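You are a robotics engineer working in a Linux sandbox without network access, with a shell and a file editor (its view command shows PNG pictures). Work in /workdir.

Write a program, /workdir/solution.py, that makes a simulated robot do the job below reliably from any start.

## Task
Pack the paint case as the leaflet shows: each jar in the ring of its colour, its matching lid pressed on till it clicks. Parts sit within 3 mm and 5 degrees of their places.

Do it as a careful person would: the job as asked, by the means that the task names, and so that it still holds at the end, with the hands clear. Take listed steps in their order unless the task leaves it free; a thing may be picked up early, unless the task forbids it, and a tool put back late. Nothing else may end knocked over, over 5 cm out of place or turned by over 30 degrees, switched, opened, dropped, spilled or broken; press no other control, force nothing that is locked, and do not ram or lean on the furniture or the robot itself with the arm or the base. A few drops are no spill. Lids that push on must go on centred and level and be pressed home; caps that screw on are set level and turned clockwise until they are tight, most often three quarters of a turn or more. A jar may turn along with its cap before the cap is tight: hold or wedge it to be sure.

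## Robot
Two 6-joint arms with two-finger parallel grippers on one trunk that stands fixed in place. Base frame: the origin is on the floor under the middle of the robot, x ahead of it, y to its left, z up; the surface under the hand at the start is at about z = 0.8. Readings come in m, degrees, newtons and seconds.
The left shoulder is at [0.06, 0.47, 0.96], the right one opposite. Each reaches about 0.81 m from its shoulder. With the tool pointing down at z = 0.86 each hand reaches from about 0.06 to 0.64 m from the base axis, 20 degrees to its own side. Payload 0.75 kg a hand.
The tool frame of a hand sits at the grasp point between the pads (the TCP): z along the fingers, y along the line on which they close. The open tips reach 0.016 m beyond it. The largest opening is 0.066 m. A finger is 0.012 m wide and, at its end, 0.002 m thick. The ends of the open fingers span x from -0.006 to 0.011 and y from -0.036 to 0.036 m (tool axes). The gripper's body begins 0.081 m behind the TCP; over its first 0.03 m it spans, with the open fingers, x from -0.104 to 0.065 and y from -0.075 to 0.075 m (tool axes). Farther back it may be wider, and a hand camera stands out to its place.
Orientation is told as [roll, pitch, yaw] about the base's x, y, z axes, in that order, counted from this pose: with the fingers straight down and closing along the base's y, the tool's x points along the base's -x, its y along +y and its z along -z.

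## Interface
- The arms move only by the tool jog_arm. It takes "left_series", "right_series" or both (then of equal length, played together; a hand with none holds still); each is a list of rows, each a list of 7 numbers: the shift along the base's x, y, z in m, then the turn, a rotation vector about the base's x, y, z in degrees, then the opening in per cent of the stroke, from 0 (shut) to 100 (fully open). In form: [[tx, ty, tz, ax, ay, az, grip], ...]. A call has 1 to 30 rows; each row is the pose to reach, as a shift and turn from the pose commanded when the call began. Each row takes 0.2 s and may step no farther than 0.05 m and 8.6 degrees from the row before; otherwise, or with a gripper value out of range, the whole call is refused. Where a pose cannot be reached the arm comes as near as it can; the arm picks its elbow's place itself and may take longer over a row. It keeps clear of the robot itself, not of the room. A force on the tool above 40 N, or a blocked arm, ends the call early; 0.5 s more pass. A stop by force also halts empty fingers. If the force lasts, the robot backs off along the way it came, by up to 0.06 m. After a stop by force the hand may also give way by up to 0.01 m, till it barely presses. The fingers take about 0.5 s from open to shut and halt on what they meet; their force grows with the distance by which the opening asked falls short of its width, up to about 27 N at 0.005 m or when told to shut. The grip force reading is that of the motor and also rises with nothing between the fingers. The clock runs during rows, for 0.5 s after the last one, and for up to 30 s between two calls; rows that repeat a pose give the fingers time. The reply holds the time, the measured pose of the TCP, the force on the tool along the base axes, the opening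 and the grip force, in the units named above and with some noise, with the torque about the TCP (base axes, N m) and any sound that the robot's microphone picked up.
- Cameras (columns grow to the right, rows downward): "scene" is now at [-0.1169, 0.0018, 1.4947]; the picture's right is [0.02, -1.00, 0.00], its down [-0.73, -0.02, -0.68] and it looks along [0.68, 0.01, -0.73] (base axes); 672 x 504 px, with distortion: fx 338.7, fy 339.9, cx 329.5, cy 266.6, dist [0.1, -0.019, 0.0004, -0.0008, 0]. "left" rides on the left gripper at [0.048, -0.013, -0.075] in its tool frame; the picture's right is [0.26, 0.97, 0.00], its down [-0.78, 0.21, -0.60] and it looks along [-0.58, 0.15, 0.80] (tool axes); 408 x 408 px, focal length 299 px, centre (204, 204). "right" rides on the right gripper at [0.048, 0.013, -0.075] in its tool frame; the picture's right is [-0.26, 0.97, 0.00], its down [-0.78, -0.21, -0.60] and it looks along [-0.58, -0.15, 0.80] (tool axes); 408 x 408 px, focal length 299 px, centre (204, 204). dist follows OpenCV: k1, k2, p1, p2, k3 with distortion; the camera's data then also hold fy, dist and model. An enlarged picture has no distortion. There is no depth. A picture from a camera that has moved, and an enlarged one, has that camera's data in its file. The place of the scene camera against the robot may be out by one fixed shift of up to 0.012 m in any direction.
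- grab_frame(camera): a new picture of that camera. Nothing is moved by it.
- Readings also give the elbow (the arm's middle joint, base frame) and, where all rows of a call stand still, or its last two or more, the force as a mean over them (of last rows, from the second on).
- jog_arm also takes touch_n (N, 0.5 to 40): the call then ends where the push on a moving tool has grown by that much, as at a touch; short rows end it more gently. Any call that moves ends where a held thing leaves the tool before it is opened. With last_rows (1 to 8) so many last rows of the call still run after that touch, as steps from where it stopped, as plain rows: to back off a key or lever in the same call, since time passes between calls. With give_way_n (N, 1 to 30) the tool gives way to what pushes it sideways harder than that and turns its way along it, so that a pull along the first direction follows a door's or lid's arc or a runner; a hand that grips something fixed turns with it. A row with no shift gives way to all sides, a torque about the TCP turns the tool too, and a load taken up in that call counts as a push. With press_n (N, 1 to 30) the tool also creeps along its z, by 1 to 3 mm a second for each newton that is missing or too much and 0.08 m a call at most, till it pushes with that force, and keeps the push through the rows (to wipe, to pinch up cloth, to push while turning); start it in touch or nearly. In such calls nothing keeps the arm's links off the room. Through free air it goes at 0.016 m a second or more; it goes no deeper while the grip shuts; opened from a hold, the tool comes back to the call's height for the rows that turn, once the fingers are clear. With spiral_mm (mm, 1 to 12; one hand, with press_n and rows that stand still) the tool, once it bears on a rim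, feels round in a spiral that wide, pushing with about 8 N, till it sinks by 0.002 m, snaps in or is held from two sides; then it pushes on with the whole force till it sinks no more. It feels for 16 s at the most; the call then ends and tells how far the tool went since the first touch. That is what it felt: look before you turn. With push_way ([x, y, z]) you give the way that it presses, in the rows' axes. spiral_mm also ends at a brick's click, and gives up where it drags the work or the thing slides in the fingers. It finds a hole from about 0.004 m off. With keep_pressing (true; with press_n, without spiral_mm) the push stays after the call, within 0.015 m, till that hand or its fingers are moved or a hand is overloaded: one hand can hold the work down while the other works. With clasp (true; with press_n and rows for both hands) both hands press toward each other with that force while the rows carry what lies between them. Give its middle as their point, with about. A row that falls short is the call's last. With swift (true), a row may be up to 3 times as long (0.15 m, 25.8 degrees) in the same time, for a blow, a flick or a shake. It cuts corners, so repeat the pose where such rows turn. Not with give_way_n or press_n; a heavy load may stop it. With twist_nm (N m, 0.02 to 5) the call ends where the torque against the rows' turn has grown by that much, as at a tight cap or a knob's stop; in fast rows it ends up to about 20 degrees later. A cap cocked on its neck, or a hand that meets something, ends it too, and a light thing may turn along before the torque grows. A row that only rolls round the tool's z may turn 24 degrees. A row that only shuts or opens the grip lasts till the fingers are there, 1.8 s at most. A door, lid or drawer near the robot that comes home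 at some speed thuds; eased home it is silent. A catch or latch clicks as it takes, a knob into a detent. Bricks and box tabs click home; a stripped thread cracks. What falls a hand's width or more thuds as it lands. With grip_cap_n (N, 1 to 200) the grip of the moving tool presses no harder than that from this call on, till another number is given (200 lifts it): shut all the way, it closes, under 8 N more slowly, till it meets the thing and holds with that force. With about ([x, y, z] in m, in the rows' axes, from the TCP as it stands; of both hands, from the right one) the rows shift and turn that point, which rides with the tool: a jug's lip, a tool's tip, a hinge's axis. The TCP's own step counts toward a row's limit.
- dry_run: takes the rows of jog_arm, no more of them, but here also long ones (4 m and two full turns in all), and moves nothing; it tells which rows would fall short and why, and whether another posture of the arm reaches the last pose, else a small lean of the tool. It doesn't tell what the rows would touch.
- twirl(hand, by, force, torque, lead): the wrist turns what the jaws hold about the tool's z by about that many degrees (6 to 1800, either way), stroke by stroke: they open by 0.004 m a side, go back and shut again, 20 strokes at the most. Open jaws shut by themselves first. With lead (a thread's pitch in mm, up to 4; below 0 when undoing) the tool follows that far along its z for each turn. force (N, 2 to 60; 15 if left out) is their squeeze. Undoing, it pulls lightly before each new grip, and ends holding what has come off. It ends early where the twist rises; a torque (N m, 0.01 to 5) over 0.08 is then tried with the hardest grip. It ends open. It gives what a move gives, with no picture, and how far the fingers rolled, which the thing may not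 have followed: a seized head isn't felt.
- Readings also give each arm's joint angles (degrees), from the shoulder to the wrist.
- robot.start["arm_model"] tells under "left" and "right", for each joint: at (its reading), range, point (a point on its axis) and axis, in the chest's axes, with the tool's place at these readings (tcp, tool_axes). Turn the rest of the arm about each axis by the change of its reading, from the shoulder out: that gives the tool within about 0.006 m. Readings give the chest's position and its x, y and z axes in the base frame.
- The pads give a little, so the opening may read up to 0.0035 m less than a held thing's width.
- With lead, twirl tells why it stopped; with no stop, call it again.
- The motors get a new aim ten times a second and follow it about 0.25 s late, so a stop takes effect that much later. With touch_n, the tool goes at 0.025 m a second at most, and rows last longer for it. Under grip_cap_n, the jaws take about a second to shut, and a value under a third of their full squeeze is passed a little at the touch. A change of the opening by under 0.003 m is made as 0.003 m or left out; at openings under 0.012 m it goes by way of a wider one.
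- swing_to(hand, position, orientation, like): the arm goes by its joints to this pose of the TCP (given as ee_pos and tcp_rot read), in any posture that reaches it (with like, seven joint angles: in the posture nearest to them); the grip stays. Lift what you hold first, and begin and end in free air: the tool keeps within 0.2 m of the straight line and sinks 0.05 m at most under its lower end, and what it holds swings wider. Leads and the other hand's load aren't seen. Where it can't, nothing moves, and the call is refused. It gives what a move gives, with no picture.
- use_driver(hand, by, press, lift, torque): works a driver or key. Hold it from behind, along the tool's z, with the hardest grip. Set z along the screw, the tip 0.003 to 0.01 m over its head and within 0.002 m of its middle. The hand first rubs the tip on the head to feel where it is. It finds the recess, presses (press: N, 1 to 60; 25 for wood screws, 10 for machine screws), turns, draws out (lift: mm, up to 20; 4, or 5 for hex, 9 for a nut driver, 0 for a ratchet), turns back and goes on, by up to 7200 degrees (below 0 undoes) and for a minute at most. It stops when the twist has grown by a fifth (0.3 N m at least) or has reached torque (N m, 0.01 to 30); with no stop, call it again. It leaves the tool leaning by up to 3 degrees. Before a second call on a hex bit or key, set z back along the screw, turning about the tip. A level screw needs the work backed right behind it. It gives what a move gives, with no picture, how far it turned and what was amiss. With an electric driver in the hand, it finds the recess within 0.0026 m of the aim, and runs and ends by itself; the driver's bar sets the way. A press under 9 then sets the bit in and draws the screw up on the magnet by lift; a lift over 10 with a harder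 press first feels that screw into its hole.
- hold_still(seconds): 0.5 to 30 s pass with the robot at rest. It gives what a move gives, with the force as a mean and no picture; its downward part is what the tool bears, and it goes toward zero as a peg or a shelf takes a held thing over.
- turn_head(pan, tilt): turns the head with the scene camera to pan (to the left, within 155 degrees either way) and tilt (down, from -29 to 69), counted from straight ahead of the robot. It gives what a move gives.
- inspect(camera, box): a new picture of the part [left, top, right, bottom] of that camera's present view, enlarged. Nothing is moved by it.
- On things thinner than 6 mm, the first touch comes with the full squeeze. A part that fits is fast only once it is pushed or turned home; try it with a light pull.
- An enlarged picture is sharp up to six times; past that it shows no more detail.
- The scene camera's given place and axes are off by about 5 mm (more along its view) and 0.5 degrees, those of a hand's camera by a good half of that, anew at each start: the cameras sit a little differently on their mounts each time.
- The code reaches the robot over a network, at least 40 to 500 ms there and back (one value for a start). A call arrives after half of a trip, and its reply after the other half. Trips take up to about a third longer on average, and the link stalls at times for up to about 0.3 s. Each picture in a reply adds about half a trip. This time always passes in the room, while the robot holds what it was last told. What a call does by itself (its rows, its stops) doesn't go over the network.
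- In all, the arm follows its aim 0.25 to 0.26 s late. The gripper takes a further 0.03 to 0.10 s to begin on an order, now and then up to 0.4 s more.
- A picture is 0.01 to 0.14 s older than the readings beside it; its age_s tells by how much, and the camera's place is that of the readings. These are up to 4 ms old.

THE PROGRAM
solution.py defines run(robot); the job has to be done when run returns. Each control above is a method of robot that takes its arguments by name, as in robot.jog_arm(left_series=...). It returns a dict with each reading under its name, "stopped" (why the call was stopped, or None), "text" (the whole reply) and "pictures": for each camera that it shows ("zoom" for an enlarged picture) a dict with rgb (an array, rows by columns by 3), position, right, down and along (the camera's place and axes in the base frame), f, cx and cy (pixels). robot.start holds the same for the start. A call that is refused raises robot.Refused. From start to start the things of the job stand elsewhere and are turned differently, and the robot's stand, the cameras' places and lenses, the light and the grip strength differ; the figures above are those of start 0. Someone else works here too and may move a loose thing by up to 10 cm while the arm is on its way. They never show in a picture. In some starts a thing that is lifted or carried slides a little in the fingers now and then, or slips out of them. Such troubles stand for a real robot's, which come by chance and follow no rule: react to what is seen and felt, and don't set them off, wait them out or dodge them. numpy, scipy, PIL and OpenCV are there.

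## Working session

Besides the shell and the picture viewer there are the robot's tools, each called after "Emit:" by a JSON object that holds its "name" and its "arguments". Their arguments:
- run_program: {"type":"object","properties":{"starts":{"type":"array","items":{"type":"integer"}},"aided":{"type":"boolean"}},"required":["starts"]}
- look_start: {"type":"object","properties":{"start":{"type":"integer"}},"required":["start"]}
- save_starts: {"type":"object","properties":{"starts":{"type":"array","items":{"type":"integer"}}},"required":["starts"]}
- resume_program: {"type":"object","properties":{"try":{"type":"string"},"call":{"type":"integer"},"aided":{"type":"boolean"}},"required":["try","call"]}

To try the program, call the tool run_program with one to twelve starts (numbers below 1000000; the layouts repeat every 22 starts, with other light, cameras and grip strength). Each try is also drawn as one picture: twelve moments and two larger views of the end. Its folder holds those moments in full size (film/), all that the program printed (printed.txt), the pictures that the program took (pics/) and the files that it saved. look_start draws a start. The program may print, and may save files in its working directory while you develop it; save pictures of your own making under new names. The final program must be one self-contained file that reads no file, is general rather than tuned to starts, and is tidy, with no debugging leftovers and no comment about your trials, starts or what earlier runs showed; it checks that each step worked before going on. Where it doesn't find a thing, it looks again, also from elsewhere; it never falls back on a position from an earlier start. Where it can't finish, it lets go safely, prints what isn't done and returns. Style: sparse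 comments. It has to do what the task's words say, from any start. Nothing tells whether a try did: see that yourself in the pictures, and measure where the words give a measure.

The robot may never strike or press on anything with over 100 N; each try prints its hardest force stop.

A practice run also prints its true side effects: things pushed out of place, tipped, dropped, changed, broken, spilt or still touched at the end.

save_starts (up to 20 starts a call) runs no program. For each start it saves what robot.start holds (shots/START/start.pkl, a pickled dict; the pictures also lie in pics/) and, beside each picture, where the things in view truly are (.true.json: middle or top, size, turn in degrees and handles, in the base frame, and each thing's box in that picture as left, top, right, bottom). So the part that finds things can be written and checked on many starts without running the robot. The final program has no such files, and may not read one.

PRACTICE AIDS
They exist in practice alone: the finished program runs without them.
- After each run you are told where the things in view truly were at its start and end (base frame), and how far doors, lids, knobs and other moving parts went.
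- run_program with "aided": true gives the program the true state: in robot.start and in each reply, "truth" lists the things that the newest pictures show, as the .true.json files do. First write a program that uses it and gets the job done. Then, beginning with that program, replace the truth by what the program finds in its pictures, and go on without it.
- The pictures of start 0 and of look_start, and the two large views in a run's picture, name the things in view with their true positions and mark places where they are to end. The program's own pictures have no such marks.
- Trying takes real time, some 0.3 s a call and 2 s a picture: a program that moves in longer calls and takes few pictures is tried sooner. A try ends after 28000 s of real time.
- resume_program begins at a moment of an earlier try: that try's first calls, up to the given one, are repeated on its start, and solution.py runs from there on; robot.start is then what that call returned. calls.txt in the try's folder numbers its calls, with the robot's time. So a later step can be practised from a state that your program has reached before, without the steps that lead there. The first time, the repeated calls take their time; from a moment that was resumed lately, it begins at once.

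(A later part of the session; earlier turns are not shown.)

```bash
cd /workdir && cat src/a_geom.py src/b_shapes.py src/c_models.py
```

```text
"""Packs the paint case: two dividers, four tools, six jars and their lids."""
import functools
import itertools

import cv2
import numpy as np
from scipy.spatial import ConvexHull

MM = 1e-3
DEG = np.pi / 180
TABLE = 0.8
BOARD = 8 * MM
UP = np.array([0.0, 0.0, 1.0])


class Trouble(Exception):
    """A step did not work; the hands are in a state from which it can be tried again."""


# ---------------------------------------------------------------- poses

def unit(v):
    return v / (np.linalg.norm(v, axis=-1, keepdims=True) + 1e-12)


def rot(v):
    return cv2.Rodrigues(np.asarray(v, float))[0]


def rotvec(R):
    v = np.array([R[2, 1] - R[1, 2], R[0, 2] - R[2, 0], R[1, 0] - R[0, 1]]) / 2
    sine, cosine = np.linalg.norm(v), (np.trace(R) - 1) / 2
    if sine < 1e-6:
        return v if cosine > 0 else cv2.Rodrigues(np.ascontiguousarray(R))[0].ravel()
    return v * np.arctan2(sine, cosine) / sine


def rx(a):
    return rot([a, 0, 0])


def ry(a):
    return rot([0, a, 0])


def rz(a):
    return rot([0, 0, a])


def pose(R=None, p=(0, 0, 0)):
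    T = np.eye(4)
    if R is not None:
        T[:3, :3] = R
    T[:3, 3] = p
    return T


def inv(T):
    return pose(T[:3, :3].T, -T[:3, :3].T @ T[:3, 3])


def carry(T, X):
    return X @ T[:3, :3].T + T[:3, 3]


def twist(d):
    return pose(rot(d[3:]), d[:3])


def untwist(T):
    return np.r_[T[:3, 3], rotvec(T[:3, :3])]


def adjoint(T):
    A = np.zeros((6, 6))
    A[:3, :3] = A[3:, 3:] = T[:3, :3]
    A[:3, 3:] = np.cross(np.eye(3), T[:3, 3]) @ T[:3, :3]
    return A


def shifted(T, d):
    T = T.copy()
    T[..., :3, 3] += d
    return T


def raised(T, dz):
    return shifted(T, UP * dz)


def between(A, B, s):
    turn = rotvec(B[:3, :3] @ A[:3, :3].T)
    return pose(rot(turn * s) @ A[:3, :3], A[:3, 3] + (B[:3, 3] - A[:3, 3]) * s)


def gap(A, B):
    return np.linalg.norm(A[:3, 3] - B[:3, 3]), np.linalg.norm(rotvec(A[:3, :3].T @ B[:3, :3]))


def aligning(a, b):
    """The smallest rotation that takes direction a to direction b."""
    axis = np.cross(a, b)
    return rot(unit(axis) * np.arctan2(np.linalg.norm(axis), a @ b))


def tilt(T):
    return np.arccos(np.clip(T[2, 2], -1, 1))


def heading(v):
    return np.arctan2(v[1], v[0])


def wrap(a):
    return (a + np.pi) % (2 * np.pi) - np.pi


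def spread(shift, turn):
    return np.diag(np.r_[np.broadcast_to(shift, 3), np.broadcast_to(turn, 3)] ** 2)


def ramp(x, lo, hi):
    return np.clip((x - lo) / (hi - lo), 0, 1)


# ---------------------------------------------------------------- colours and shapes

# hue (middle and half width, degrees), saturation and value ranges
PAINTS = {
    'red': (2, 11, .45, 1.2, .14, 1.2), 'yellow': (44, 8, .58, 1.2, .22, 1.2),
    'lemon': (51, 13, .42, 1.2, .30, 1.2), 'green': (132, 28, .32, 1.2, .10, 1.2), 'blue': (229, 18, .30, 1.2, .12, 1.2),
    'white': (0, 200, -1, .20, .37, 1.2), 'black': (0, 200, -1, .48, -1, .32),
    'neck': (0, 200, -1, .22, .26, 1.2), 'grey': (0, 200, -1, .24, .16, .80),
    'teal': (145, 45, .14, .62, .12, 1.2), 'pink': (14, 14, .12, .48, .18, 1.2),
    'amber': (22, 7, .65, 1.2, .15, 1.2), 'walnut': (17, 13, .16, .76, .07, .40),
    'birch': (38, 6, .30, .62, .22, 1.2), 'beech': (28, 7, .46, .88, .13, 1.2),
    'china': (0, 200, -1, .34, .22, 1.2), 'pine': (160, 40, .15, .70, .04, .30),
    'wood': (34, 13, .22, .70, .30, 1.2), 'any': (0, 200, -1, 2, -1, 2),
}
PAINT = {name: i for i, name in enumerate(PAINTS)}
PAINT_TABLE = np.array(list(PAINTS.values()), np.float32)
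OUTSIDE = -1
GREY = np.array([.57, .56, .52])


def likeness(hsv, paint):
    """How well colours fit a paint, from 0 to 1."""
    hue, width, s0, s1, v0, v1 = np.moveaxis(PAINT_TABLE[paint], -1, 0)
    h, s, v = np.moveaxis(hsv, -1, 0)
    off = np.abs((h - hue + 180) % 360 - 180)
    if np.any(glare := paint == PAINT['lemon']):
        s = s + .14 * glare * ramp(h, 42, 47)
    return (ramp(off, width + 5, width - 1) * ramp(s, s0 - .10, s0 + .02) * ramp(s, s1 + .10, s1 - .02)
            * ramp(v, v0 - .08, v0 + .02) * ramp(v, v1 + .10, v1 - .02))


class Shape:
    """A rigid shape, held as samples of its edges and its skin and as solids that hide things."""

    def __init__(self, pitch=2 * MM, rounding=0.0):
        self.pitch, self.rounding = pitch, rounding
        self.creases, self.patches, self.cones, self.blocks, self.hulls, self.turned = [], [], [], [], [], []

    def add_edge(self, P, along, n1, n2, d1, d2, paint1, paint2, weight):
        cols = [np.broadcast_to(v, P.shape) for v in (P, along, n1, n2, d1, d2)]
        self.creases.append(np.hstack(cols + [np.tile([PAINT[paint1], PAINT[paint2], weight], (len(P), 1))]))

    def add_skin(self, P, normal, paint, weight=1):
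        self.patches.append(np.hstack([P, np.broadcast_to(normal, P.shape),
                                       np.tile([PAINT[paint], weight], (len(P), 1))]))

    def steps(self, length, pitch=None):
        n = max(1, int(round(length / (pitch or self.pitch))))
        return ((np.arange(n) + .5) / n)[:, None]

    def line(self, a, b, n1, n2, paint1, paint2=None, weight=1, convex=True):
        a, b, n1, n2 = (np.array(v, float) for v in (a, b, n1, n2))
        a, b, side = a * MM, b * MM, -1 if convex else 1
        self.add_edge(a + (b - a) * self.steps(np.linalg.norm(b - a)), unit(b - a), n1, n2,
                      side * unit(n2 - n1 * (n1 @ n2)), side * unit(n1 - n2 * (n1 @ n2)),
                      paint1, paint2 or paint1, weight)
        return self

    def block(self, lo, hi, paint=None, edges=False):
        lo, hi, E = np.array(lo, float), np.array(hi, float), np.eye(3)
        inset = self.rounding / MM
        self.blocks.append(((lo + .4 * inset) * MM, (hi - .4 * inset) * MM))
        for i, side in itertools.product(range(3), (0, 1)) if paint else ():
            j, k = (i + 1) % 3, (i + 2) % 3
            n, base = E[i] * (2 * side - 1), lo + E[i] * (hi - lo) * side
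            U, V = np.meshgrid(*(self.steps((hi - lo)[m] * MM, 2.5 * self.pitch) for m in (j, k)))
            self.add_skin((base + (np.outer(U, E[j]) + np.outer(V, E[k])) * (hi - lo)) * MM, n, paint)
            for other in (0, 1) if edges else ():
                n2 = E[j] * (2 * other - 1)
                a = base + E[j] * (hi - lo) * other - (n + n2) * inset
                self.line(a + E[k] * inset, a + E[k] * (hi - lo - inset), n, n2, paint, weight=.3 if inset else 1)
        return self

    def lathe(self, profile, at=(0, 0), solid=True):
        """Profile rows: radius, height, paint and weight of the face that follows, weight of the crease."""
        at = np.r_[at, 0] * MM
        pts = np.array([row[:2] for row in profile], float) * MM
        ways = unit(np.diff(pts, axis=0))
        for i, (r, z) in enumerate(pts[:-1]):
            paint, trust, crease = profile[i][2:]
            if r > 0 and i > 0:
                a = 2 * np.pi * self.steps(2 * np.pi * r)
                out = np.hstack([np.cos(a), np.sin(a), 0 * a])
                (r1, z1), (r2, z2) = ways[i - 1], ways[i]
                self.add_edge(at + out * r + UP * z, np.cross(UP, out), out * z1 - UP * r1, out * z2 - UP * r2,
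                              -out * r1 - UP * z1, out * r2 + UP * z2, profile[i - 1][2], paint, crease)
            length = np.linalg.norm(pts[i + 1] - pts[i])
            rings = pts[i] + (pts[i + 1] - pts[i]) * self.steps(length, 2 * self.pitch)
            for radius, height in rings if paint != 'any' else ():
                a = 2 * np.pi * self.steps(2 * np.pi * radius, 2 * self.pitch)
                out = np.hstack([np.cos(a), np.sin(a), 0 * a])
                self.add_skin(at + out * radius + UP * height, out * ways[i, 1] - UP * ways[i, 0], paint,
                              trust * length / len(rings) / (2 * self.pitch))
            if ways[i, 1] > .15 and solid:
                for radius, height in pts[i] + (pts[i + 1] - pts[i]) * self.steps(length):
                    self.cones.append([radius, height, ways[i, 1], -ways[i, 0], PAINT[paint], trust])
        if solid:
            rising = np.r_[True, np.diff(np.maximum.accumulate(pts[:, 1])) > 0]
            rising = rising | np.r_[rising[1:], False]
            self.turned = pts[rising][1:] + np.outer(np.arange(rising.sum() - 1), [0, 1e-7])
        return self

    def hull(self, corners):
        self.hulls.append(ConvexHull(np.array(corners) * MM).equations)
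        return self

    def done(self):
        self.creases = np.vstack(self.creases)
        self.patches = np.random.default_rng(0).permutation(np.vstack(self.patches + [np.zeros((0, 8))]))
        self.cones = np.array(self.cones).reshape(-1, 6)
        self.cloud = np.vstack([self.creases[:, :3], self.patches[:, :3]])
        self.lo, self.hi = self.cloud.min(0), self.cloud.max(0)
        self.middle, self.radius = (self.lo + self.hi) / 2, np.linalg.norm(self.hi - self.lo) / 2
        self.round = len(self.turned) > 0
        self.paints = np.unique(self.patches[:, 6]).astype(int)
        return self

    def edges(self, eye):
        """Rows of point, tangent, way inward, paint inside, paint outside, weight, step of the normal."""
        P, along, n1, n2, d1, d2 = np.split(self.creases[:, :18], 6, axis=1)
        p1, p2, weight = self.creases[:, 18:].T
        sight = unit(eye - P)
        c1, c2 = (n1 * sight).sum(1), (n2 * sight).sum(1)
        both = (c1 > 0) & (c2 > 0)
        first = np.where(both, c1 > c2, c1 > 0)[:, None]
        if self.rounding:
            P = P + self.rounding * unit(np.where(both[:, None], n1 + n2, n1 * abs(c2[:, None]) + n2 * abs(c1[:, None])))
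        rows = np.column_stack([
            P, along, np.where(first, d1, d2), np.where(first[:, 0], p1, p2),
            np.where(both, np.where(first[:, 0], p2, p1), OUTSIDE), np.where(both, weight, 1),
            np.where(first, n1 - n2, n2 - n1) * both[:, None]])
        rows = rows[((c1 > 0) | (c2 > 0)) & (rows[:, 11] > 0)]
        r, z, nr, nz, paint, trust = self.cones.T
        cosine = (r - nz * (eye[2] - z) / nr) / (np.hypot(eye[0], eye[1]) + 1e-9)
        for side in (1, -1):
            a = heading(eye) + side * np.arccos(np.clip(cosine, -1, 1))
            out = np.c_[np.cos(a), np.sin(a), 0 * a]
            rim = np.column_stack([out * r[:, None] + np.outer(z, UP), np.outer(nr, UP) - out * nz[:, None],
                                   -out * nr[:, None] - np.outer(nz, UP), paint, 0 * a + OUTSIDE, trust, 0 * out])
            rows = np.vstack([rows, rim[abs(cosine) < .98]])
        return rows

    def hides(self, X, eye, slack):
        """Whether the lines from the points X to the eye pass through the shape, grown by -slack."""
        ray = eye - X
        ray = np.where(abs(ray) < 1e-9, 1e-9, ray)

        def span(lo, hi):
            a, b = (lo + slack - X) / ray, (hi - slack - X) / ray
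            return np.maximum(np.minimum(a, b).max(1), 0), np.minimum(np.maximum(a, b).min(1), 1)

        hidden = np.zeros(len(X), bool)
        for lo, hi in self.blocks:
            hidden |= np.less(*span(lo, hi))
        for planes in self.hulls:
            rate = ray @ planes[:, :3].T
            t = -(X @ planes[:, :3].T + planes[:, 3] + slack) / np.where(abs(rate) < 1e-12, 1e-12, rate)
            hidden |= np.where(rate < 0, t, 0).max(1).clip(0) < np.where(rate >= 0, t, 1).min(1)
        if self.round:
            t0, t1 = span(self.lo, self.hi)
            near = np.flatnonzero(t0 < t1)
            t = t0[near, None] + (t1 - t0)[near, None] * np.linspace(0, 1, 24) ** 1.5
            Y = X[near, None] + ray[near, None] * t[..., None]
            limit = np.interp(Y[..., 2], self.turned[:, 1], self.turned[:, 0])
            hidden[near] |= (np.hypot(Y[..., 0], Y[..., 1]) < limit - slack).any(1)
        return hidden


# The case's frame: x along it toward the compartments, y away from its label; in mm.
RIM, FLOOR, INSERT, GROOVE = 35, 9, 24.5, 3.6
RINGS = {'white': (-120, 32), 'yellow': (-62, 32), 'red': (-4, 32),
         'green': (-120, -32), 'blue': (-62, -32), 'black': (-4, -32)}
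BAYS = {'muller': (62, 35), 'bottle': (124, 35), 'cup': (62, -35), 'soap': (124, -35)}
CROSSING = 93


def case_shape():
    s = Shape(2.5 * MM)
    X, Y, Z = np.eye(3)
    for colour, at in RINGS.items():
        s.lathe([(27, INSERT, 'grey', 1, 0), (25, INSERT, colour, 1, 1), (19.2, INSERT, 'any', 0, 0),
                 (18.6, INSERT)], at, solid=False)
    s.block((-160, -75, 0), (160, 75, FLOOR)).block((-152, -67, 0), (26, 67, INSERT))
    s.block((-160, -75, 0), (-152, 75, RIM)).block((26, -67, 0), (30, 67, RIM)).block((156, -75, 0), (160, 75, RIM))
    for v in (-1, 1):
        s.block((-160, min(71 * v, 75 * v), 0), (160, max(71 * v, 75 * v), RIM))
        s.line((-160, 75 * v, RIM), (160, 75 * v, RIM), Z, Y * v, 'beech')
        s.line((160 * v, -75, RIM), (160 * v, 75, RIM), Z, X * v, 'beech')
        s.line((-152, 67 * v, INSERT), (26, 67 * v, INSERT), Z, -Y * v, 'grey', 'beech', .5, convex=False)
        s.line((-150, 67 * v, RIM), (24, 67 * v, RIM), Z, -Y * v, 'beech')
        s.line((-63 + 89 * v, -65, RIM), (-63 + 89 * v, 65, RIM), Z, -X * v, 'beech')
        for w in (-1, 1):
            s.line((160 * w, 75 * v, 2), (160 * w, 75 * v, RIM), X * w, Y * v, 'beech', weight=.3)
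            u0, u1, far = CROSSING + GROOVE * w, CROSSING + 59 * w, 160 if w > 0 else -160
            s.block((min(u0, far), min(67 * v, 71 * v), 0), (max(u0, far), max(67 * v, 71 * v), RIM))
            s.line((u0, 67 * v, RIM), (u1, 67 * v, RIM), Z, -Y * v, 'beech')
            s.line((u0, 67 * v, FLOOR), (u1, 67 * v, FLOOR), Z, -Y * v, 'beech', weight=.5, convex=False)
            s.line((u0, 67 * v, RIM), (u0, 71 * v, RIM), Z, -X * w, 'beech')
            s.line((u0, 67 * v, FLOOR + 2), (u0, 67 * v, RIM), -Y * v, -X * w, 'beech', weight=.5)
            v0, v1, u2 = GROOVE * v, 67 * v, CROSSING + 63 * w
            s.block((min(u1, u2), min(v0, v1), 0), (max(u1, u2), max(v0, v1), RIM))
            s.line((u1, v0, RIM), (u1, v1, RIM), Z, -X * w, 'beech')
            s.line((u1, v0, FLOOR), (u1, v1, FLOOR), Z, -X * w, 'beech', weight=.5, convex=False)
            s.line((u1, v0, RIM), (u2, v0, RIM), Z, -Y * v, 'beech')
            s.line((u1, v0, FLOOR + 2), (u1, v0, RIM), -X * w, -Y * v, 'beech', weight=.5)
    return s.done()


def divider_shape(length, paint, notch_up):
    s = Shape()
    X, Y, Z = np.eye(3)
    h, t, notch, face = length / 2, 2.82, 3.9, 1 if notch_up else -1
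    mouth, back = 20 + 20 * face, 20 - 20 * face
    s.block((-notch, -t, min(20, back)), (notch, t, max(20, back)), paint)
    for u in (-1, 1):
        s.block((min(u * notch, u * h), -t, 0), (max(u * notch, u * h), t, 40), paint)
        s.line((-h, t * u, back), (h, t * u, back), -Z * face, Y * u, paint)
        s.line((-notch, t * u, 20), (notch, t * u, 20), Z * face, Y * u, paint)
        s.line((u * h, -t, back), (u * h, t, back), -Z * face, X * u, paint)
        s.line((u * h, -t, mouth), (u * h, t, mouth), Z * face, X * u, paint)
        s.line((u * notch, -t, mouth), (u * notch, t, mouth), Z * face, -X * u, paint)
        for v in (-1, 1):
            s.line((u * notch, t * v, mouth), (u * h, t * v, mouth), Z * face, Y * v, paint)
            s.line((u * h, t * v, 0), (u * h, t * v, 40), X * u, Y * v, paint, weight=.4)
            s.line((u * notch, t * v, 20), (u * notch, t * v, mouth), -X * u, Y * v, paint, weight=.4)
    return s.done()


def jar_shape(c):
    return Shape().lathe([(0, 0, c, 1, 0), (17, 0, c, .3, 0), (17.9, 1, c, .4, 0), (17.9, 36, c, 1, 0),
                          (16.1, 37.9, 'neck', 1, 1), (16.1, 45.5, 'neck', 1, 0), (15.6, 46, 'neck', 1, 0),
                          (13.7, 46, c, 1, .3 if c == 'white' else 1), (0, 46)]).done()


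def lid_shape(c):
    top = 'lemon' if c == 'yellow' else c
    return Shape().lathe([(0, 0, c, 1, 0), (18.85, 0, c, .4, .5), (18.85, 11.6, c, 1, .1), (18, 12.6, top, 1, .65),
                          (0, 12.6)]).done()


def muller_shape():
    return Shape().lathe([(r, z, 'teal', 1, 0) for r, z in (
        (0, 0), (22.5, 0), (22.5, 10.2), (11, 25.7), (10.9, 49.5), (14.2, 56.5), (14.2, 64.8), (8.4, 72),
        (0, 72))]).done()


def bottle_shape():
    body = [(0, 0, .5), (20, 0, .3), (21.4, 2, .4), (21.2, 50, 1), (19.9, 54, 1), (15.6, 60, 1), (9, 66, 1)]
    return Shape().lathe([(r, z, 'amber', trust, 0) for r, z, trust in body] + [
        (9, 70, 'black', 1, 0), (10.8, 70, 'black', 1, 1), (10.8, 85.2, 'black', 1, 0), (9.8, 86.2, 'black', 1, 0),
        (0, 86.2)]).done()


def cup_shape():
    return Shape().lathe([(0, 0, 'china', 1, 0), (20.5, 0, 'china', .6, 0), (21.5, 1.5, 'china', .7, 0),
                          (23, 55, 'white', 1, 1), (20, 55, 'any', 1, 1), (19.9, 50)]).done()


def soap_shape():
    return Shape(rounding=2.8 * MM).block((-21, -21, 0), (21, 21, 58), 'pink', edges=True).done()


def mill_shape():
    return Shape(4 * MM).lathe([(0, 0, 'pine', 1, 0), (64, 0, 'pine', 1, 0), (64, 12, 'pine', 1, 0),
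                                (40, 12.1, 'any', 0, 0), (40, 36, 'any', 0, 0), (57.5, 45, 'white', 1, 0),
                                (33, 45.1, 'any', 0, 0), (32, 80, 'any', 0, 0), (28, 80.1, 'any', 0, 0),
                                (28, 112, 'amber', .5, 0), (16, 112.1, 'any', 0, 0), (16, 170, 'any', 0, 0),
                                (0, 170)]).done()


def rack_shape():
    s = Shape(5 * MM)
    for k in range(6):
        s.block((-119, -97 + 34.5 * k, 90), (119, -75.5 + 34.5 * k, 100), 'birch', edges=True)
    for u in (-112, 98):
        s.block((u, -97, 0), (u + 14, 97, 90), 'birch', edges=True)
    return s.done()


# A finger in the tool's frame, y counted from its pad: rows of z, least and most x, least and most y.
FINGER = np.array([(16, -1.2, 8.6, 0, 1.7), (-35, -19.5, 19.5, 4, 23.5)])
KNUCKLE = np.array([(-37, -18, 20, 5, 24), (-45, -20, 26, 6, 28), (-56, -21, 27, 6, 29), (-80, -21, 20, 6, 29)])
HAND = [((-32, -75, -104), (34, 75, -79)), ((34, -26, -98), (66, 26, -70)), ((-112, -24, -140), (-55, 24, -86)),
        ((-55, -26, -215), (34, 26, -104))]
PINCH, FINGERTIP = np.array([3.7, 0, 11]) * MM, np.array([3.7, 0, 16]) * MM


def corners(rows, side, width):
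    return np.array([(x, side * (width / MM / 2 + y), z) for z, *rest in rows for x in rest[:2] for y in rest[2:]])


def finger_shape(width):
    s = Shape()
    for side in (-1, 1):
        s.hull(corners(FINGER, side, width)).hull(corners(KNUCKLE, side, width))
        b, d, a, c, B, D, A, C = corners([FINGER[0], (-35, -19.1, 19.2, 4.8, 22.8)], side, width)
        inward, near, far = np.array([0, -side, 0]), unit(np.cross(A - a, C - a)), unit(np.cross(B - b, D - b))
        near, far, out = near * np.sign(near[0]), -far * np.sign(far[0]), unit(np.cross(C - c, D - c))
        s.line(c, C, near, out * np.sign(out[1]) * side, 'black').line(b, B, far, inward, 'black')
        s.line(a, b, UP, inward, 'black').line(a, c, UP, near, 'black')
    return s.done()


def solid(boxes):
    s = Shape(6 * MM)
    for lo, hi in boxes:
        s.block(lo, hi, 'black', edges=True)
    return s.done()


HAND_SHAPE = solid(HAND)
LINK_SHAPE = solid([((-35, -35, -20), (35, 35, 320))])


def hand_points(width):
    """Points on the outside of the gripper, the fingertips' first."""
    rows = [FINGER[0] + (FINGER[1] - FINGER[0]) * s for s in (0, .1, .22, .36, .52, .74, 1)] + list(KNUCKLE[1:3])
    rings = [corners([row], side, width) for row in rows for side in (-1, 1)]
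    rings += [(ring + ring[[1, 3, 0, 2]]) / 2 for ring in rings[4:]]
    faces = [np.array(list(itertools.product(*(np.linspace(a, b, int((b - a) / 18) + 2) for a, b in zip(lo, hi)))))
             for lo, hi in HAND]
    faces = [f[(f[:, 2] == hi[2]) | ((f[:, 0] == lo[0]) | (f[:, 0] == hi[0])) & (abs(f[:, 1]) == hi[1])]
             for f, (lo, hi) in zip(faces, HAND)]
    return np.vstack(rings + faces) * MM
```

```bash
cd /workdir && cat src/d_vision.py src/e_belief.py src/g_find.py
```

```text
# ---------------------------------------------------------------- pictures

def camera_pose(shot):
    U, _, V = np.linalg.svd(np.array([shot['right'], shot['down'], shot['along']], float).T)
    return pose(U @ V, shot['position'])


def sample(image, uv):
    uv = (uv - .5).astype(np.float32)
    flat = uv.reshape(-1, 1, 2) if uv.ndim == 2 else uv
    out = cv2.remap(image, flat, None, cv2.INTER_LINEAR, borderMode=cv2.BORDER_REPLICATE)
    return out[:, 0] if uv.ndim == 2 else out


def developed(rgb, gain):
    """Balanced colours from 0 to about 1. Where warm colours are burnt out, the red that was lost is made good."""
    rgb = (rgb / 255).astype(np.float32)
    red, green, blue = np.moveaxis(rgb, -1, 0)
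    red += .35 * np.maximum(green - blue, 0) * ramp(red, .94, .99) * ramp(green, .75, .95)
    return rgb * (gain + (gain.max() - gain) * ramp(rgb.min(2, keepdims=True), .85, .98)).astype(np.float32)


def stitch(shots, gain):
    """Joins pictures of one camera at one scale and one exposure; gives the whole, its focal length and centre."""
    f = float(np.median([s['f'] for s in shots]))
    boxes = np.array([(np.r_[0, 0, s['rgb'].shape[1::-1]] - 2 * [s['cx'], s['cy']]) * f / s['f'] for s in shots])
    corner = boxes[:, :2].min(0)
    size = tuple(round(v) for v in boxes[:, 2:].max(0) - corner)
    whole, filled = np.zeros(size[::-1] + (3,), np.float32), np.zeros(size[::-1], bool)
    middles = (boxes[:, :2] + boxes[:, 2:]) / 2 - corner
    for i in np.argsort(np.linalg.norm(middles - np.array(size) / 2, axis=1)):
        s, k = shots[i], f / shots[i]['f']
        M = np.c_[np.eye(2) * k, (.5 - np.array([s['cx'], s['cy']])) * k - corner - .5]
        tile = cv2.warpAffine(developed(s['rgb'], gain), M, size)
        area = cv2.warpAffine(np.ones(s['rgb'].shape[:2], np.float32), M, size) > .999
        shared = area & filled
        if shared.sum() > 200:
            tile *= whole[shared].mean() / tile[shared].mean()
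        whole[area & ~filled] = tile[area & ~filled]
        filled |= area
    return whole, f, -corner


class Picture:
    """An undistorted picture, made of one shot or more; arm is the arm that carries its camera, if any."""

    def __init__(self, shots, gain, arm=None):
        self.shots, self.arm = shots, arm
        rgb, self.f, self.centre = stitch(shots, gain)
        self.rgb = cv2.GaussianBlur(rgb, (0, 0), .8)
        self.size = np.array(self.rgb.shape[1::-1])
        self.hsv = cv2.cvtColor(self.rgb, cv2.COLOR_RGB2HSV)
        light = np.sqrt(self.rgb + .03)
        self.dx = cv2.Sobel(light, cv2.CV_32F, 1, 0, scale=1 / 8)
        self.dy = cv2.Sobel(light, cv2.CV_32F, 0, 1, scale=1 / 8)

    def project(self, X):
        return X[..., :2] / np.maximum(X[..., 2:], 1e-3) * self.f + self.centre

    def ray(self, uv):
        d = (np.asarray(uv) - self.centre) / self.f
        return unit(np.concatenate([d, np.ones(d.shape[:-1] + (1,))], -1))

    def holds(self, uv, margin=3):
        return ((uv > margin) & (uv < self.size - margin)).all(-1)

    def colour(self, uv):
        ij = np.clip(uv.astype(int), 0, self.size - 1)
        return self.hsv[ij[..., 1], ij[..., 0]]

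    def ridges(self):
        """At half size, how much the picture shows an edge across each of eight directions."""
        maps = []
        for a in np.arange(8) * np.pi / 8:
            c, s = float(np.cos(a)), float(np.sin(a))
            g, askew = ((self.dx * c + self.dy * s) ** 2).sum(2), ((self.dy * c - self.dx * s) ** 2).sum(2)
            m = cv2.dilate(g / (g + .018 ** 2) * (askew < .2 * g), np.ones((3, 3), np.uint8))[::2, ::2]
            maps.append(cv2.GaussianBlur(m, (0, 0), 1.2) - cv2.GaussianBlur(m, (0, 0), 8))
        return maps

    def blend(self, uv):
        return cv2.cvtColor(sample(self.rgb, uv), cv2.COLOR_RGB2HSV)


class Sight:
    """A shape as one picture should show it. Poses are in the camera's frame."""

    def __init__(self, pic, shape, up, screens=()):
        self.pic, self.shape, self.up, self.screens = pic, shape, up, screens

    def seen(self, T, P):
        X = carry(T, P)
        ok = (X[:, 2] > .02) & self.pic.holds(self.pic.project(X))
        ok[ok] = ~self.shape.hides(P[ok], inv(T)[:3, 3], .4 * MM)
        for shape, S, slack in self.screens:
            back = inv(S)
            ok[ok] = ~shape.hides(carry(back, X[ok]), back[:3, 3], slack)
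        return ok

    def outline(self, T, most=500):
        """The edge samples in view, their pixels, and their outward normals in the picture."""
        E = self.shape.edges(inv(T)[:3, 3])
        E = E[self.seen(T, E[:, :3])]
        uv = self.pic.project(carry(T, E[:, :3]))
        along, inward = (self.pic.project(carry(T, E[:, :3] + E[:, k:k + 3] * 1e-4)) - uv for k in (3, 6))
        normal = unit(along[:, ::-1] * [1, -1])
        normal *= np.where((normal * inward).sum(1) > 0, -1, 1)[:, None]
        scale = np.linalg.norm(along, axis=1) * self.shape.pitch / 1e-4
        E[:, 11] *= np.minimum(scale / 2.5, 1)
        keep = slice(None) if len(E) <= most else np.linspace(0, len(E) - 1, most).astype(int)
        return E[keep], uv[keep], normal[keep]

    def skin(self, T, most=600):
        S = self.shape.patches
        facing = (S[:, 3:6] * unit(inv(T)[:3, 3] - S[:, :3])).sum(1)
        keep = np.flatnonzero(facing > .15)[:most]
        S, facing = S[keep], facing[keep]
        ok = self.seen(T, S[:, :3])
        return self.pic.project(carry(T, S[ok, :3])), S[ok, 6].astype(int), S[ok, 7] * facing[ok]

    def jacobian(self, T, P, normal):
        X = carry(T, P)
        row = np.c_[normal, -(normal * X[:, :2]).sum(1) / X[:, 2]] * self.pic.f / X[:, 2:] @ T[:3, :3]
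        return np.c_[row, np.cross(P, row)]

    def candidates(self, T, E, uv, normal, reach):
        """The likeliest edges along each normal: their offsets in pixels and their merit."""
        pic = self.pic
        t = np.arange(-np.ceil(reach) - 1, np.ceil(reach) + 1.1, .5)
        across, along = normal[:, None], normal[:, None, ::-1] * [1, -1]
        pts = uv[:, None] + across * t[:, None]
        dx, dy = (sum(sample(g, pts + along * k) for k in (-1.2, 0, 1.2)) / 3 for g in (pic.dx, pic.dy))
        slope = dx * across[..., :1] + dy * across[..., 1:]
        g = np.linalg.norm(slope, axis=2)
        askew = np.linalg.norm(dx * along[..., :1] + dy * along[..., 1:], axis=2)
        inside, outside = E[:, 9:10].astype(int), E[:, 10:11].astype(int)
        within, beyond = pic.blend(pts - across * 1.8), pic.blend(pts + across * 1.8)
        fits = np.maximum(likeness(within, inside), likeness(pic.blend(pts - across * 3.5), inside) * .8)
        merit = g ** 2 / (g ** 2 + .012 ** 2) * ramp(askew / (g + 1e-6), .9, .35) * (.3 + .7 * fits)
        merit *= np.where(outside == OUTSIDE, 1 - .3 * likeness(beyond, inside), .3 + .7 * likeness(beyond, outside))
        # Of two faces of one paint, the one that looks upward is the brighter.
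        step = (E[:, 12:15] @ T[:3, :3].T @ self.up)[:, None]
        merit *= np.where((inside == outside) & (abs(step) > .4) & (slope.sum(2) * step > 0), .15, 1)
        merit *= .5 + .5 * g / (cv2.dilate(g.astype(np.float32), np.ones((1, 13), np.uint8)) + 1e-6)
        a, b, c = g[:, :-2], g[:, 1:-1], g[:, 2:]
        merit = (merit * pic.holds(pts, 2))[:, 1:-1] * ((b > a) & (b >= c))
        where = t[1:-1] + .25 * (a - c) / np.minimum(a - 2 * b + c, -1e-9)
        best = np.argsort(-merit, axis=1)[:, :2 + int(reach / 4)]
        merit = np.take_along_axis(merit, best, 1)
        return np.take_along_axis(where, best, 1) * (merit > 0), merit

    def doubt(self, T, cov):
        """How many pixels the shape may lie from where it is expected."""
        P = np.repeat(self.shape.cloud[::40], 2, 0)
        P = P[self.pic.holds(self.pic.project(carry(T, P)), -60) & (carry(T, P)[:, 2] > .02)]
        J = self.jacobian(T, P, np.tile(np.eye(2), (len(P) // 2, 1)))
        return np.sqrt(np.percentile(np.einsum('ni,ij,nj->n', J, cov, J), 80)) if len(P) else 0.0

    def hunt(self, T0, cov):
        """A rough twist of T0 that lays the shape on its colours."""
        rng, pic, S = np.random.default_rng(0), self.pic, self.shape.patches
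        S = S[(S[:, 3:6] * unit(inv(T0)[:3, 3] - S[:, :3])).sum(1) > .2][:300]
        paints, index = np.unique(S[:, 6].astype(int), return_inverse=True)
        maps = [likeness(pic.hsv[::2, ::2], paint) for paint in paints]
        maps = [m - np.sqrt(m.mean()) * .5 for m in maps]
        root, doubt = np.linalg.cholesky(cov).T, self.doubt(T0, cov)
        steps = rng.standard_normal((3000, 6)) @ root * 1.3
        for scale in (.4, .25, .15, .08, .04, 0):
            blurred = np.array([cv2.GaussianBlur(m, (0, 0), .7 + doubt * scale / 3) for m in maps])
            uv = pic.project(carry(T0, S[:, :3] + steps[:, None, :3] + np.cross(steps[:, None, 3:], S[:, :3])))
            ij = np.clip(uv.astype(int), 0, pic.size - 1) // 2
            score = (blurred[index, ij[..., 1], ij[..., 0]] * pic.holds(uv)) @ S[:, 7] / S[:, 7].sum()
            score -= .001 * ((steps @ np.linalg.inv(root)) ** 2).sum(1)
            best = steps[np.argsort(-score)[:20]]
            steps = np.repeat(best, 40, 0) + rng.standard_normal((800, 6)) @ root * scale
        return best[0]

    def fit(self, T0, cov, start=None, widest=22):
        """The twist of T0 that best lays the shape on the picture, its information, and the share confirmed."""
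        prior = np.linalg.inv(cov)
        d = np.zeros(6) if start is None else start
        for stage in range(4):
            T = T0 @ twist(d)
            E, uv, normal = self.outline(T, 500 if stage else 260)
            if len(E) < 15:
                return d, np.zeros((6, 6)), 0.0
            J, weight = self.jacobian(T, E[:, :3], normal), E[:, 11]
            doubt = np.sqrt(np.percentile(np.einsum('ni,ij,nj->n', J, cov, J), 80))
            reach = np.clip(2.7 * doubt + 1, 3, widest) if stage == 0 else (4, 2.5, 2)[stage - 1]
            where, merit = self.candidates(T, E, uv, normal, reach)
            trust = min(1, 24 / weight.sum())
            steps = np.zeros((1, 6))

            def votes(sigma):
                return merit * np.exp(-.5 * ((where - (steps @ J.T)[..., None]) / sigma) ** 2)

            def worth(sigma):
                return (np.log(votes(sigma).sum(2) + .08) @ weight * trust
                        - .5 * np.einsum('ki,ij,kj->k', d + steps, prior, d + steps))

            sigmas = (1.2, .8, .6) if stage == 1 else (.7, .5, .5)
            if stage == 0:
                rng = np.random.default_rng(0)
                steps = rng.standard_normal((int(60 + 25 * reach), 6)) @ np.linalg.cholesky(cov).T
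                steps *= np.linspace(0, 1.4, len(steps))[:, None] ** .5
                wide = max(1.2, reach / 5)
                steps = steps[np.argsort(-worth(wide))[:14]]
                sigmas = np.geomspace(wide, 1, 7)
            for sigma in sigmas:
                v = votes(sigma)
                v /= v.sum(2, keepdims=True) + .08
                w = weight * trust / sigma ** 2
                info = np.einsum('kn,ni,nj->kij', v.sum(2) * w, J, J, optimize=True)
                steps = np.linalg.solve(info + prior, (((v * where).sum(2) * w) @ J - d @ prior)[..., None])[..., 0]
            best = int(np.argmax(worth(sigmas[-1])))
            d = untwist(twist(d) @ twist(steps[best]))
        blur = np.hypot(.25, .12 * MM * self.pic.f / np.linalg.norm(T[:3, 3]))
        share = np.minimum(votes(.9)[0].sum(1) / .5, 1) @ weight / weight.sum()
        return d, info[0] * (.5 / blur) ** 2 * .6, float(share)

    def locate(self, T, cov, far=12):
        """Like fit; if the shape may be more than far pixels off, it is also sought by its colours."""
        doubt = self.doubt(T, cov)
        fits = [self.fit(T, cov)] + ([self.fit(T, cov, self.hunt(T, cov))] if doubt > far else [])
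        if doubt > 3:
            fits = [self.fit(T, cov, d, widest=4) for d, _, _ in fits]
        return max(fits, key=lambda f: f[2] * self.painted(T @ twist(f[0])) ** .5)

    def spilt(self, T):
        """The share of the outline beyond which the shape's colour goes on."""
        E, uv, normal = self.outline(T)
        outer = (E[:, 10] == OUTSIDE) & (E[:, 9] != PAINT['any'])
        return likeness(self.pic.colour(uv + 6 * normal), E[:, 9].astype(int)) @ outer / (outer.sum() + 1e-9)

    def reversed(self, T):
        """How much a vessel seems to lie end for end: a mouth has shade in it, and a bottom is evenly lit."""
        facing = unit(inv(T)[:3, 3] - self.shape.middle)[2]
        disc = np.mgrid[-1:1:15j, -1:1:15j].reshape(2, -1).T
        disc = disc[np.hypot(*disc.T) <= 1] * self.shape.hi[0] * .72
        uv = self.pic.project(carry(T, np.c_[disc, np.full(len(disc), self.shape.hi[2] * (facing > 0))]))
        dark, bright = np.percentile(self.pic.colour(uv)[:, 2], [8, 92])
        even = ramp(dark / (bright + 1e-6), .55, .8)
        return ramp(abs(facing), .1, .3) * (even if facing > 0 else 1 - even)

    def painted(self, T):
        """The share of the skin in view that has its colour."""
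        uv, paint, weight = self.skin(T)
        return float(likeness(self.pic.colour(uv), paint) @ weight / (weight.sum() + 1e-9))


# ---------------------------------------------------------------- what is believed

class Belief:
    """One Kalman filter over the errors of the cameras, the arms and the things, six numbers each."""
    SIZE = 6 * 32

    def __init__(self):
        self.P = np.zeros((self.SIZE, self.SIZE))
        self.parts = []

    def origin(self):
        return np.eye(4), np.zeros((6, self.SIZE))

    def relate(self, eye, body):
        """The pose of one frame in another, and how its twist depends on the errors."""
        H = adjoint(inv(body[0])) @ (body[1] - eye[1])
        return inv(eye[0]) @ body[0], H, H @ self.P @ H.T + 1e-12 * np.eye(6)

    def learn(self, H, S, d, info, floor):
        blur = np.linalg.inv(np.eye(6) + info @ floor)
        prior = np.linalg.inv(S)
        after = np.linalg.inv(prior + blur @ info)
        K = self.P @ H.T @ prior
        change = K @ after @ blur @ (prior + info) @ d
        self.P -= K @ (S - after) @ K.T
        self.P = (self.P + self.P.T) / 2
        for part in self.parts:
            part.value = part.value @ twist(change[part.span])


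class Part:
    """An uncertain pose within a belief. A frame is a pose with its Jacobian."""

    def __init__(self, belief, value, cov):
        self.belief, self.span = belief, slice(6 * len(belief.parts), 6 * len(belief.parts) + 6)
        belief.parts.append(self)
        self.value = None
        self.reset(value, cov)

    def fade(self, keep, cov):
        P = self.belief.P
        P[self.span] *= keep
        P[:, self.span] *= keep
        P[self.span, self.span] += cov

    def reset(self, value, cov):
        self.value = value
        self.fade(0, cov)

    def loosen(self, shift, turn):
        self.fade(1, spread(shift, turn))

    def after(self, frame):
        T, J = frame[0] @ self.value, frame[1].copy()
        J[:, self.span] += adjoint(T)
        return T, J


class Thing(Part):
    """A loose thing. Its pose is kept relative to its holder: a hand, the case, or nothing."""

    def __init__(self, belief, name, shape, turns=0, grips=()):
        super().__init__(belief, None, np.zeros((6, 6)))
        self.name, self.shape, self.grips, self.turns = name, shape, grips, turns
        self.kind = name.split()[-1] if ' ' in name else 'tool' if grips else name
        self.value, self.holder, self.known = np.eye(4), None, False
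        self.checked, self.handled = False, False
        self.last, self.hints, self.refuted = None, [], []

    def frame(self):
        return self.after(self.holder.frame() if self.holder else self.belief.origin())

    @property
    def pose(self):
        return (self.holder.pose if self.holder else np.eye(4)) @ self.value

    def put(self, T, cov, holder=None):
        self.holder, self.known = holder, True
        self.reset(inv(holder.pose) @ T if holder else T, cov)

    def forget(self, refuted=False):
        self.last, self.hints, self.holder, self.known = self.pose[:2, 3], [], None, False
        if refuted:
            self.refuted.append(self.last)


# ---------------------------------------------------------------- finding things

def find_rings(pic, eye):
    """The pose of the case that best puts its six rings on rings of their colours."""
    step = 3 * MM
    x, y = np.meshgrid(np.arange(.15, .8, step), np.arange(-.6, .6, step), indexing='ij')
    hsv = pic.colour(pic.project(carry(inv(eye), np.stack([x, y, 0 * x + TABLE + INSERT * MM], -1))))
    ring = abs(np.hypot(*np.mgrid[-10:11, -10:11]) * step - 22 * MM) < 3 * MM
    kernel = ring / ring.sum() - ~ring / (~ring).sum()
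    maps = {c: cv2.filter2D(likeness(hsv, PAINT[c]), -1, kernel) for c in RINGS}
    found = []
    for yaw in np.arange(0, 360, 2) * DEG:
        total = sum(np.roll(maps[c], -np.rint(rz(yaw)[:2, :2] @ at * MM / step).astype(int), (0, 1))
                    for c, at in RINGS.items())
        found.append((total.max(), yaw, total.argmax()))
    _, yaw, k = max(found)
    return pose(rz(yaw), (x.flat[k], y.flat[k], TABLE))


def postures(thing, yaw):
    """The ways in which a thing may rest, the upright ones first."""
    step = 8 * MM / thing.shape.radius
    if not thing.grips:
        return [rz(yaw + a) for a in ([0] if thing.shape.round else np.arange(-3, 4) * step)], []
    turns = np.arange(0, 2 * np.pi / thing.turns, step) if thing.turns else [0]
    fallen = [(20, 6), (52, 8), (90, 12)][:{'divider': 0, 'lid': 2}.get(thing.kind, 3)]
    return [rz(a) for a in turns], [rz(2 * np.pi * k / n) @ rx(lean * DEG) @ rz(a) for lean, n in fallen
                                    for k in range(n) for a in (turns if lean < 45 else [0])]


def resting(shape, R, xy, ground):
    """The pose of a shape turned by R, with its middle over xy and its lowest point on the ground."""
    return pose(R, np.r_[xy - (R @ shape.middle)[:2], ground - (shape.cloud @ R[2]).min()])


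class Search:
    """Slides templates of a shape over a picture, in which what is accounted for counts little."""

    def __init__(self, pic, eye, shape, taken, stray, ground):
        self.pic, self.eye, self.shape, self.stray, self.ground = pic, eye, shape, stray, ground
        paints = [cv2.GaussianBlur(likeness(pic.hsv[::2, ::2], p), (0, 0), 1) for p in shape.paints]
        self.maps = np.array([np.where(taken, .28, m) for m in paints] + [np.where(taken, .15, m) for m in pic.ridges])
        self.sight = Sight(pic, shape, eye[2, :3])

    def seeds(self, places):
        """The places around which there is enough of the shape's paint."""
        skin = self.shape.patches[self.shape.patches[:, 5] > -.5]
        paint = self.maps[np.bincount(np.searchsorted(self.shape.paints, skin[:, 6]), skin[:, 7]).argmax()]
        paint = cv2.dilate(cv2.GaussianBlur(paint, (0, 0), 5), np.ones((51, 51), np.uint8))
        X = carry(inv(self.eye), np.c_[places, np.full(len(places), TABLE + self.shape.middle[2])])
        uv = self.pic.project(X)
        return places[self.pic.holds(uv) & (X[:, 2] > .05) & (sample(paint, uv / 2) > .3)]

    def match(self, R, xy, reach):
        """The best score of a posture within reach of a place, and its pose."""
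        pic, shape = self.pic, self.shape
        T = inv(self.eye) @ resting(shape, R, xy, self.ground(xy))
        E, edge, normal = self.sight.outline(T, 90)
        skin, paint, weight = self.sight.skin(T, 70)
        if len(E) < 20 or len(skin) < 10:
            return 0.0, self.eye @ T
        outer = (E[:, 10] == OUTSIDE) * E[:, 11] * np.isin(E[:, 9], shape.paints)
        way = np.rint(np.arctan2(normal[:, 1], normal[:, 0]) * 8 / np.pi).astype(int) % 8
        layer = np.r_[np.searchsorted(shape.paints, np.r_[paint, E[:, 9] * (outer > 0)]), len(shape.paints) + way]
        weight = np.r_[weight / weight.sum(), -.5 * outer / (outer.sum() + 1e-9), 2.5 * E[:, 11] / E[:, 11].sum()]
        centre = carry(T, shape.middle)
        n = int(reach * pic.f / centre[2] / 4) + 1
        steps = np.arange(-n, n + 1) * 2
        j, i = (np.clip(np.rint(v / 2).astype(int)[:, None] + steps, 0, size - 1)
                for v, size in zip(np.r_[skin, edge + normal * 6, edge].T, self.maps.shape[:0:-1]))
        score = np.tensordot(weight, self.maps[layer[:, None, None], i[:, :, None], j[:, None]], 1)
        row, column = np.unravel_index(score.argmax(), score.shape)
        ray = self.eye[:3, :3] @ pic.ray(pic.project(centre) + 2 * steps[[column, row]])
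        way = self.eye[:3, :3] @ centre
        B = shifted(self.eye @ T, ray * way[2] / ray[2] - way)
        return float(score.max()) - 3 * self.stray(B), B

    def candidates(self, places, upright, fallen):
        def best(Rs, xy, reach):
            return max((self.match(R, xy, reach) for R in Rs), key=lambda m: m[0])

        spots = []
        for _, T in sorted((best(upright + fallen[-12::3], xy, 44 * MM) for xy in self.seeds(places)), key=lambda m: -m[0]):
            xy = carry(T, self.shape.middle)[:2]
            if len(spots) < 5 and all(np.linalg.norm(xy - other) > 20 * MM for other in spots):
                spots.append(xy)
        spots += [xy + (dx, 0) for xy in spots[:1] for dx in (-.033, .033)]
        groups = [upright] + [list(g) for _, g in itertools.groupby(fallen, lambda R: round(R[2, 2], 2))]
        found = sorted((best(Rs, xy, 18 * MM) for xy in spots for Rs in groups), key=lambda m: -m[0])
        return [T for score, T in found[:7] if score > found[0][0] - .8]
```

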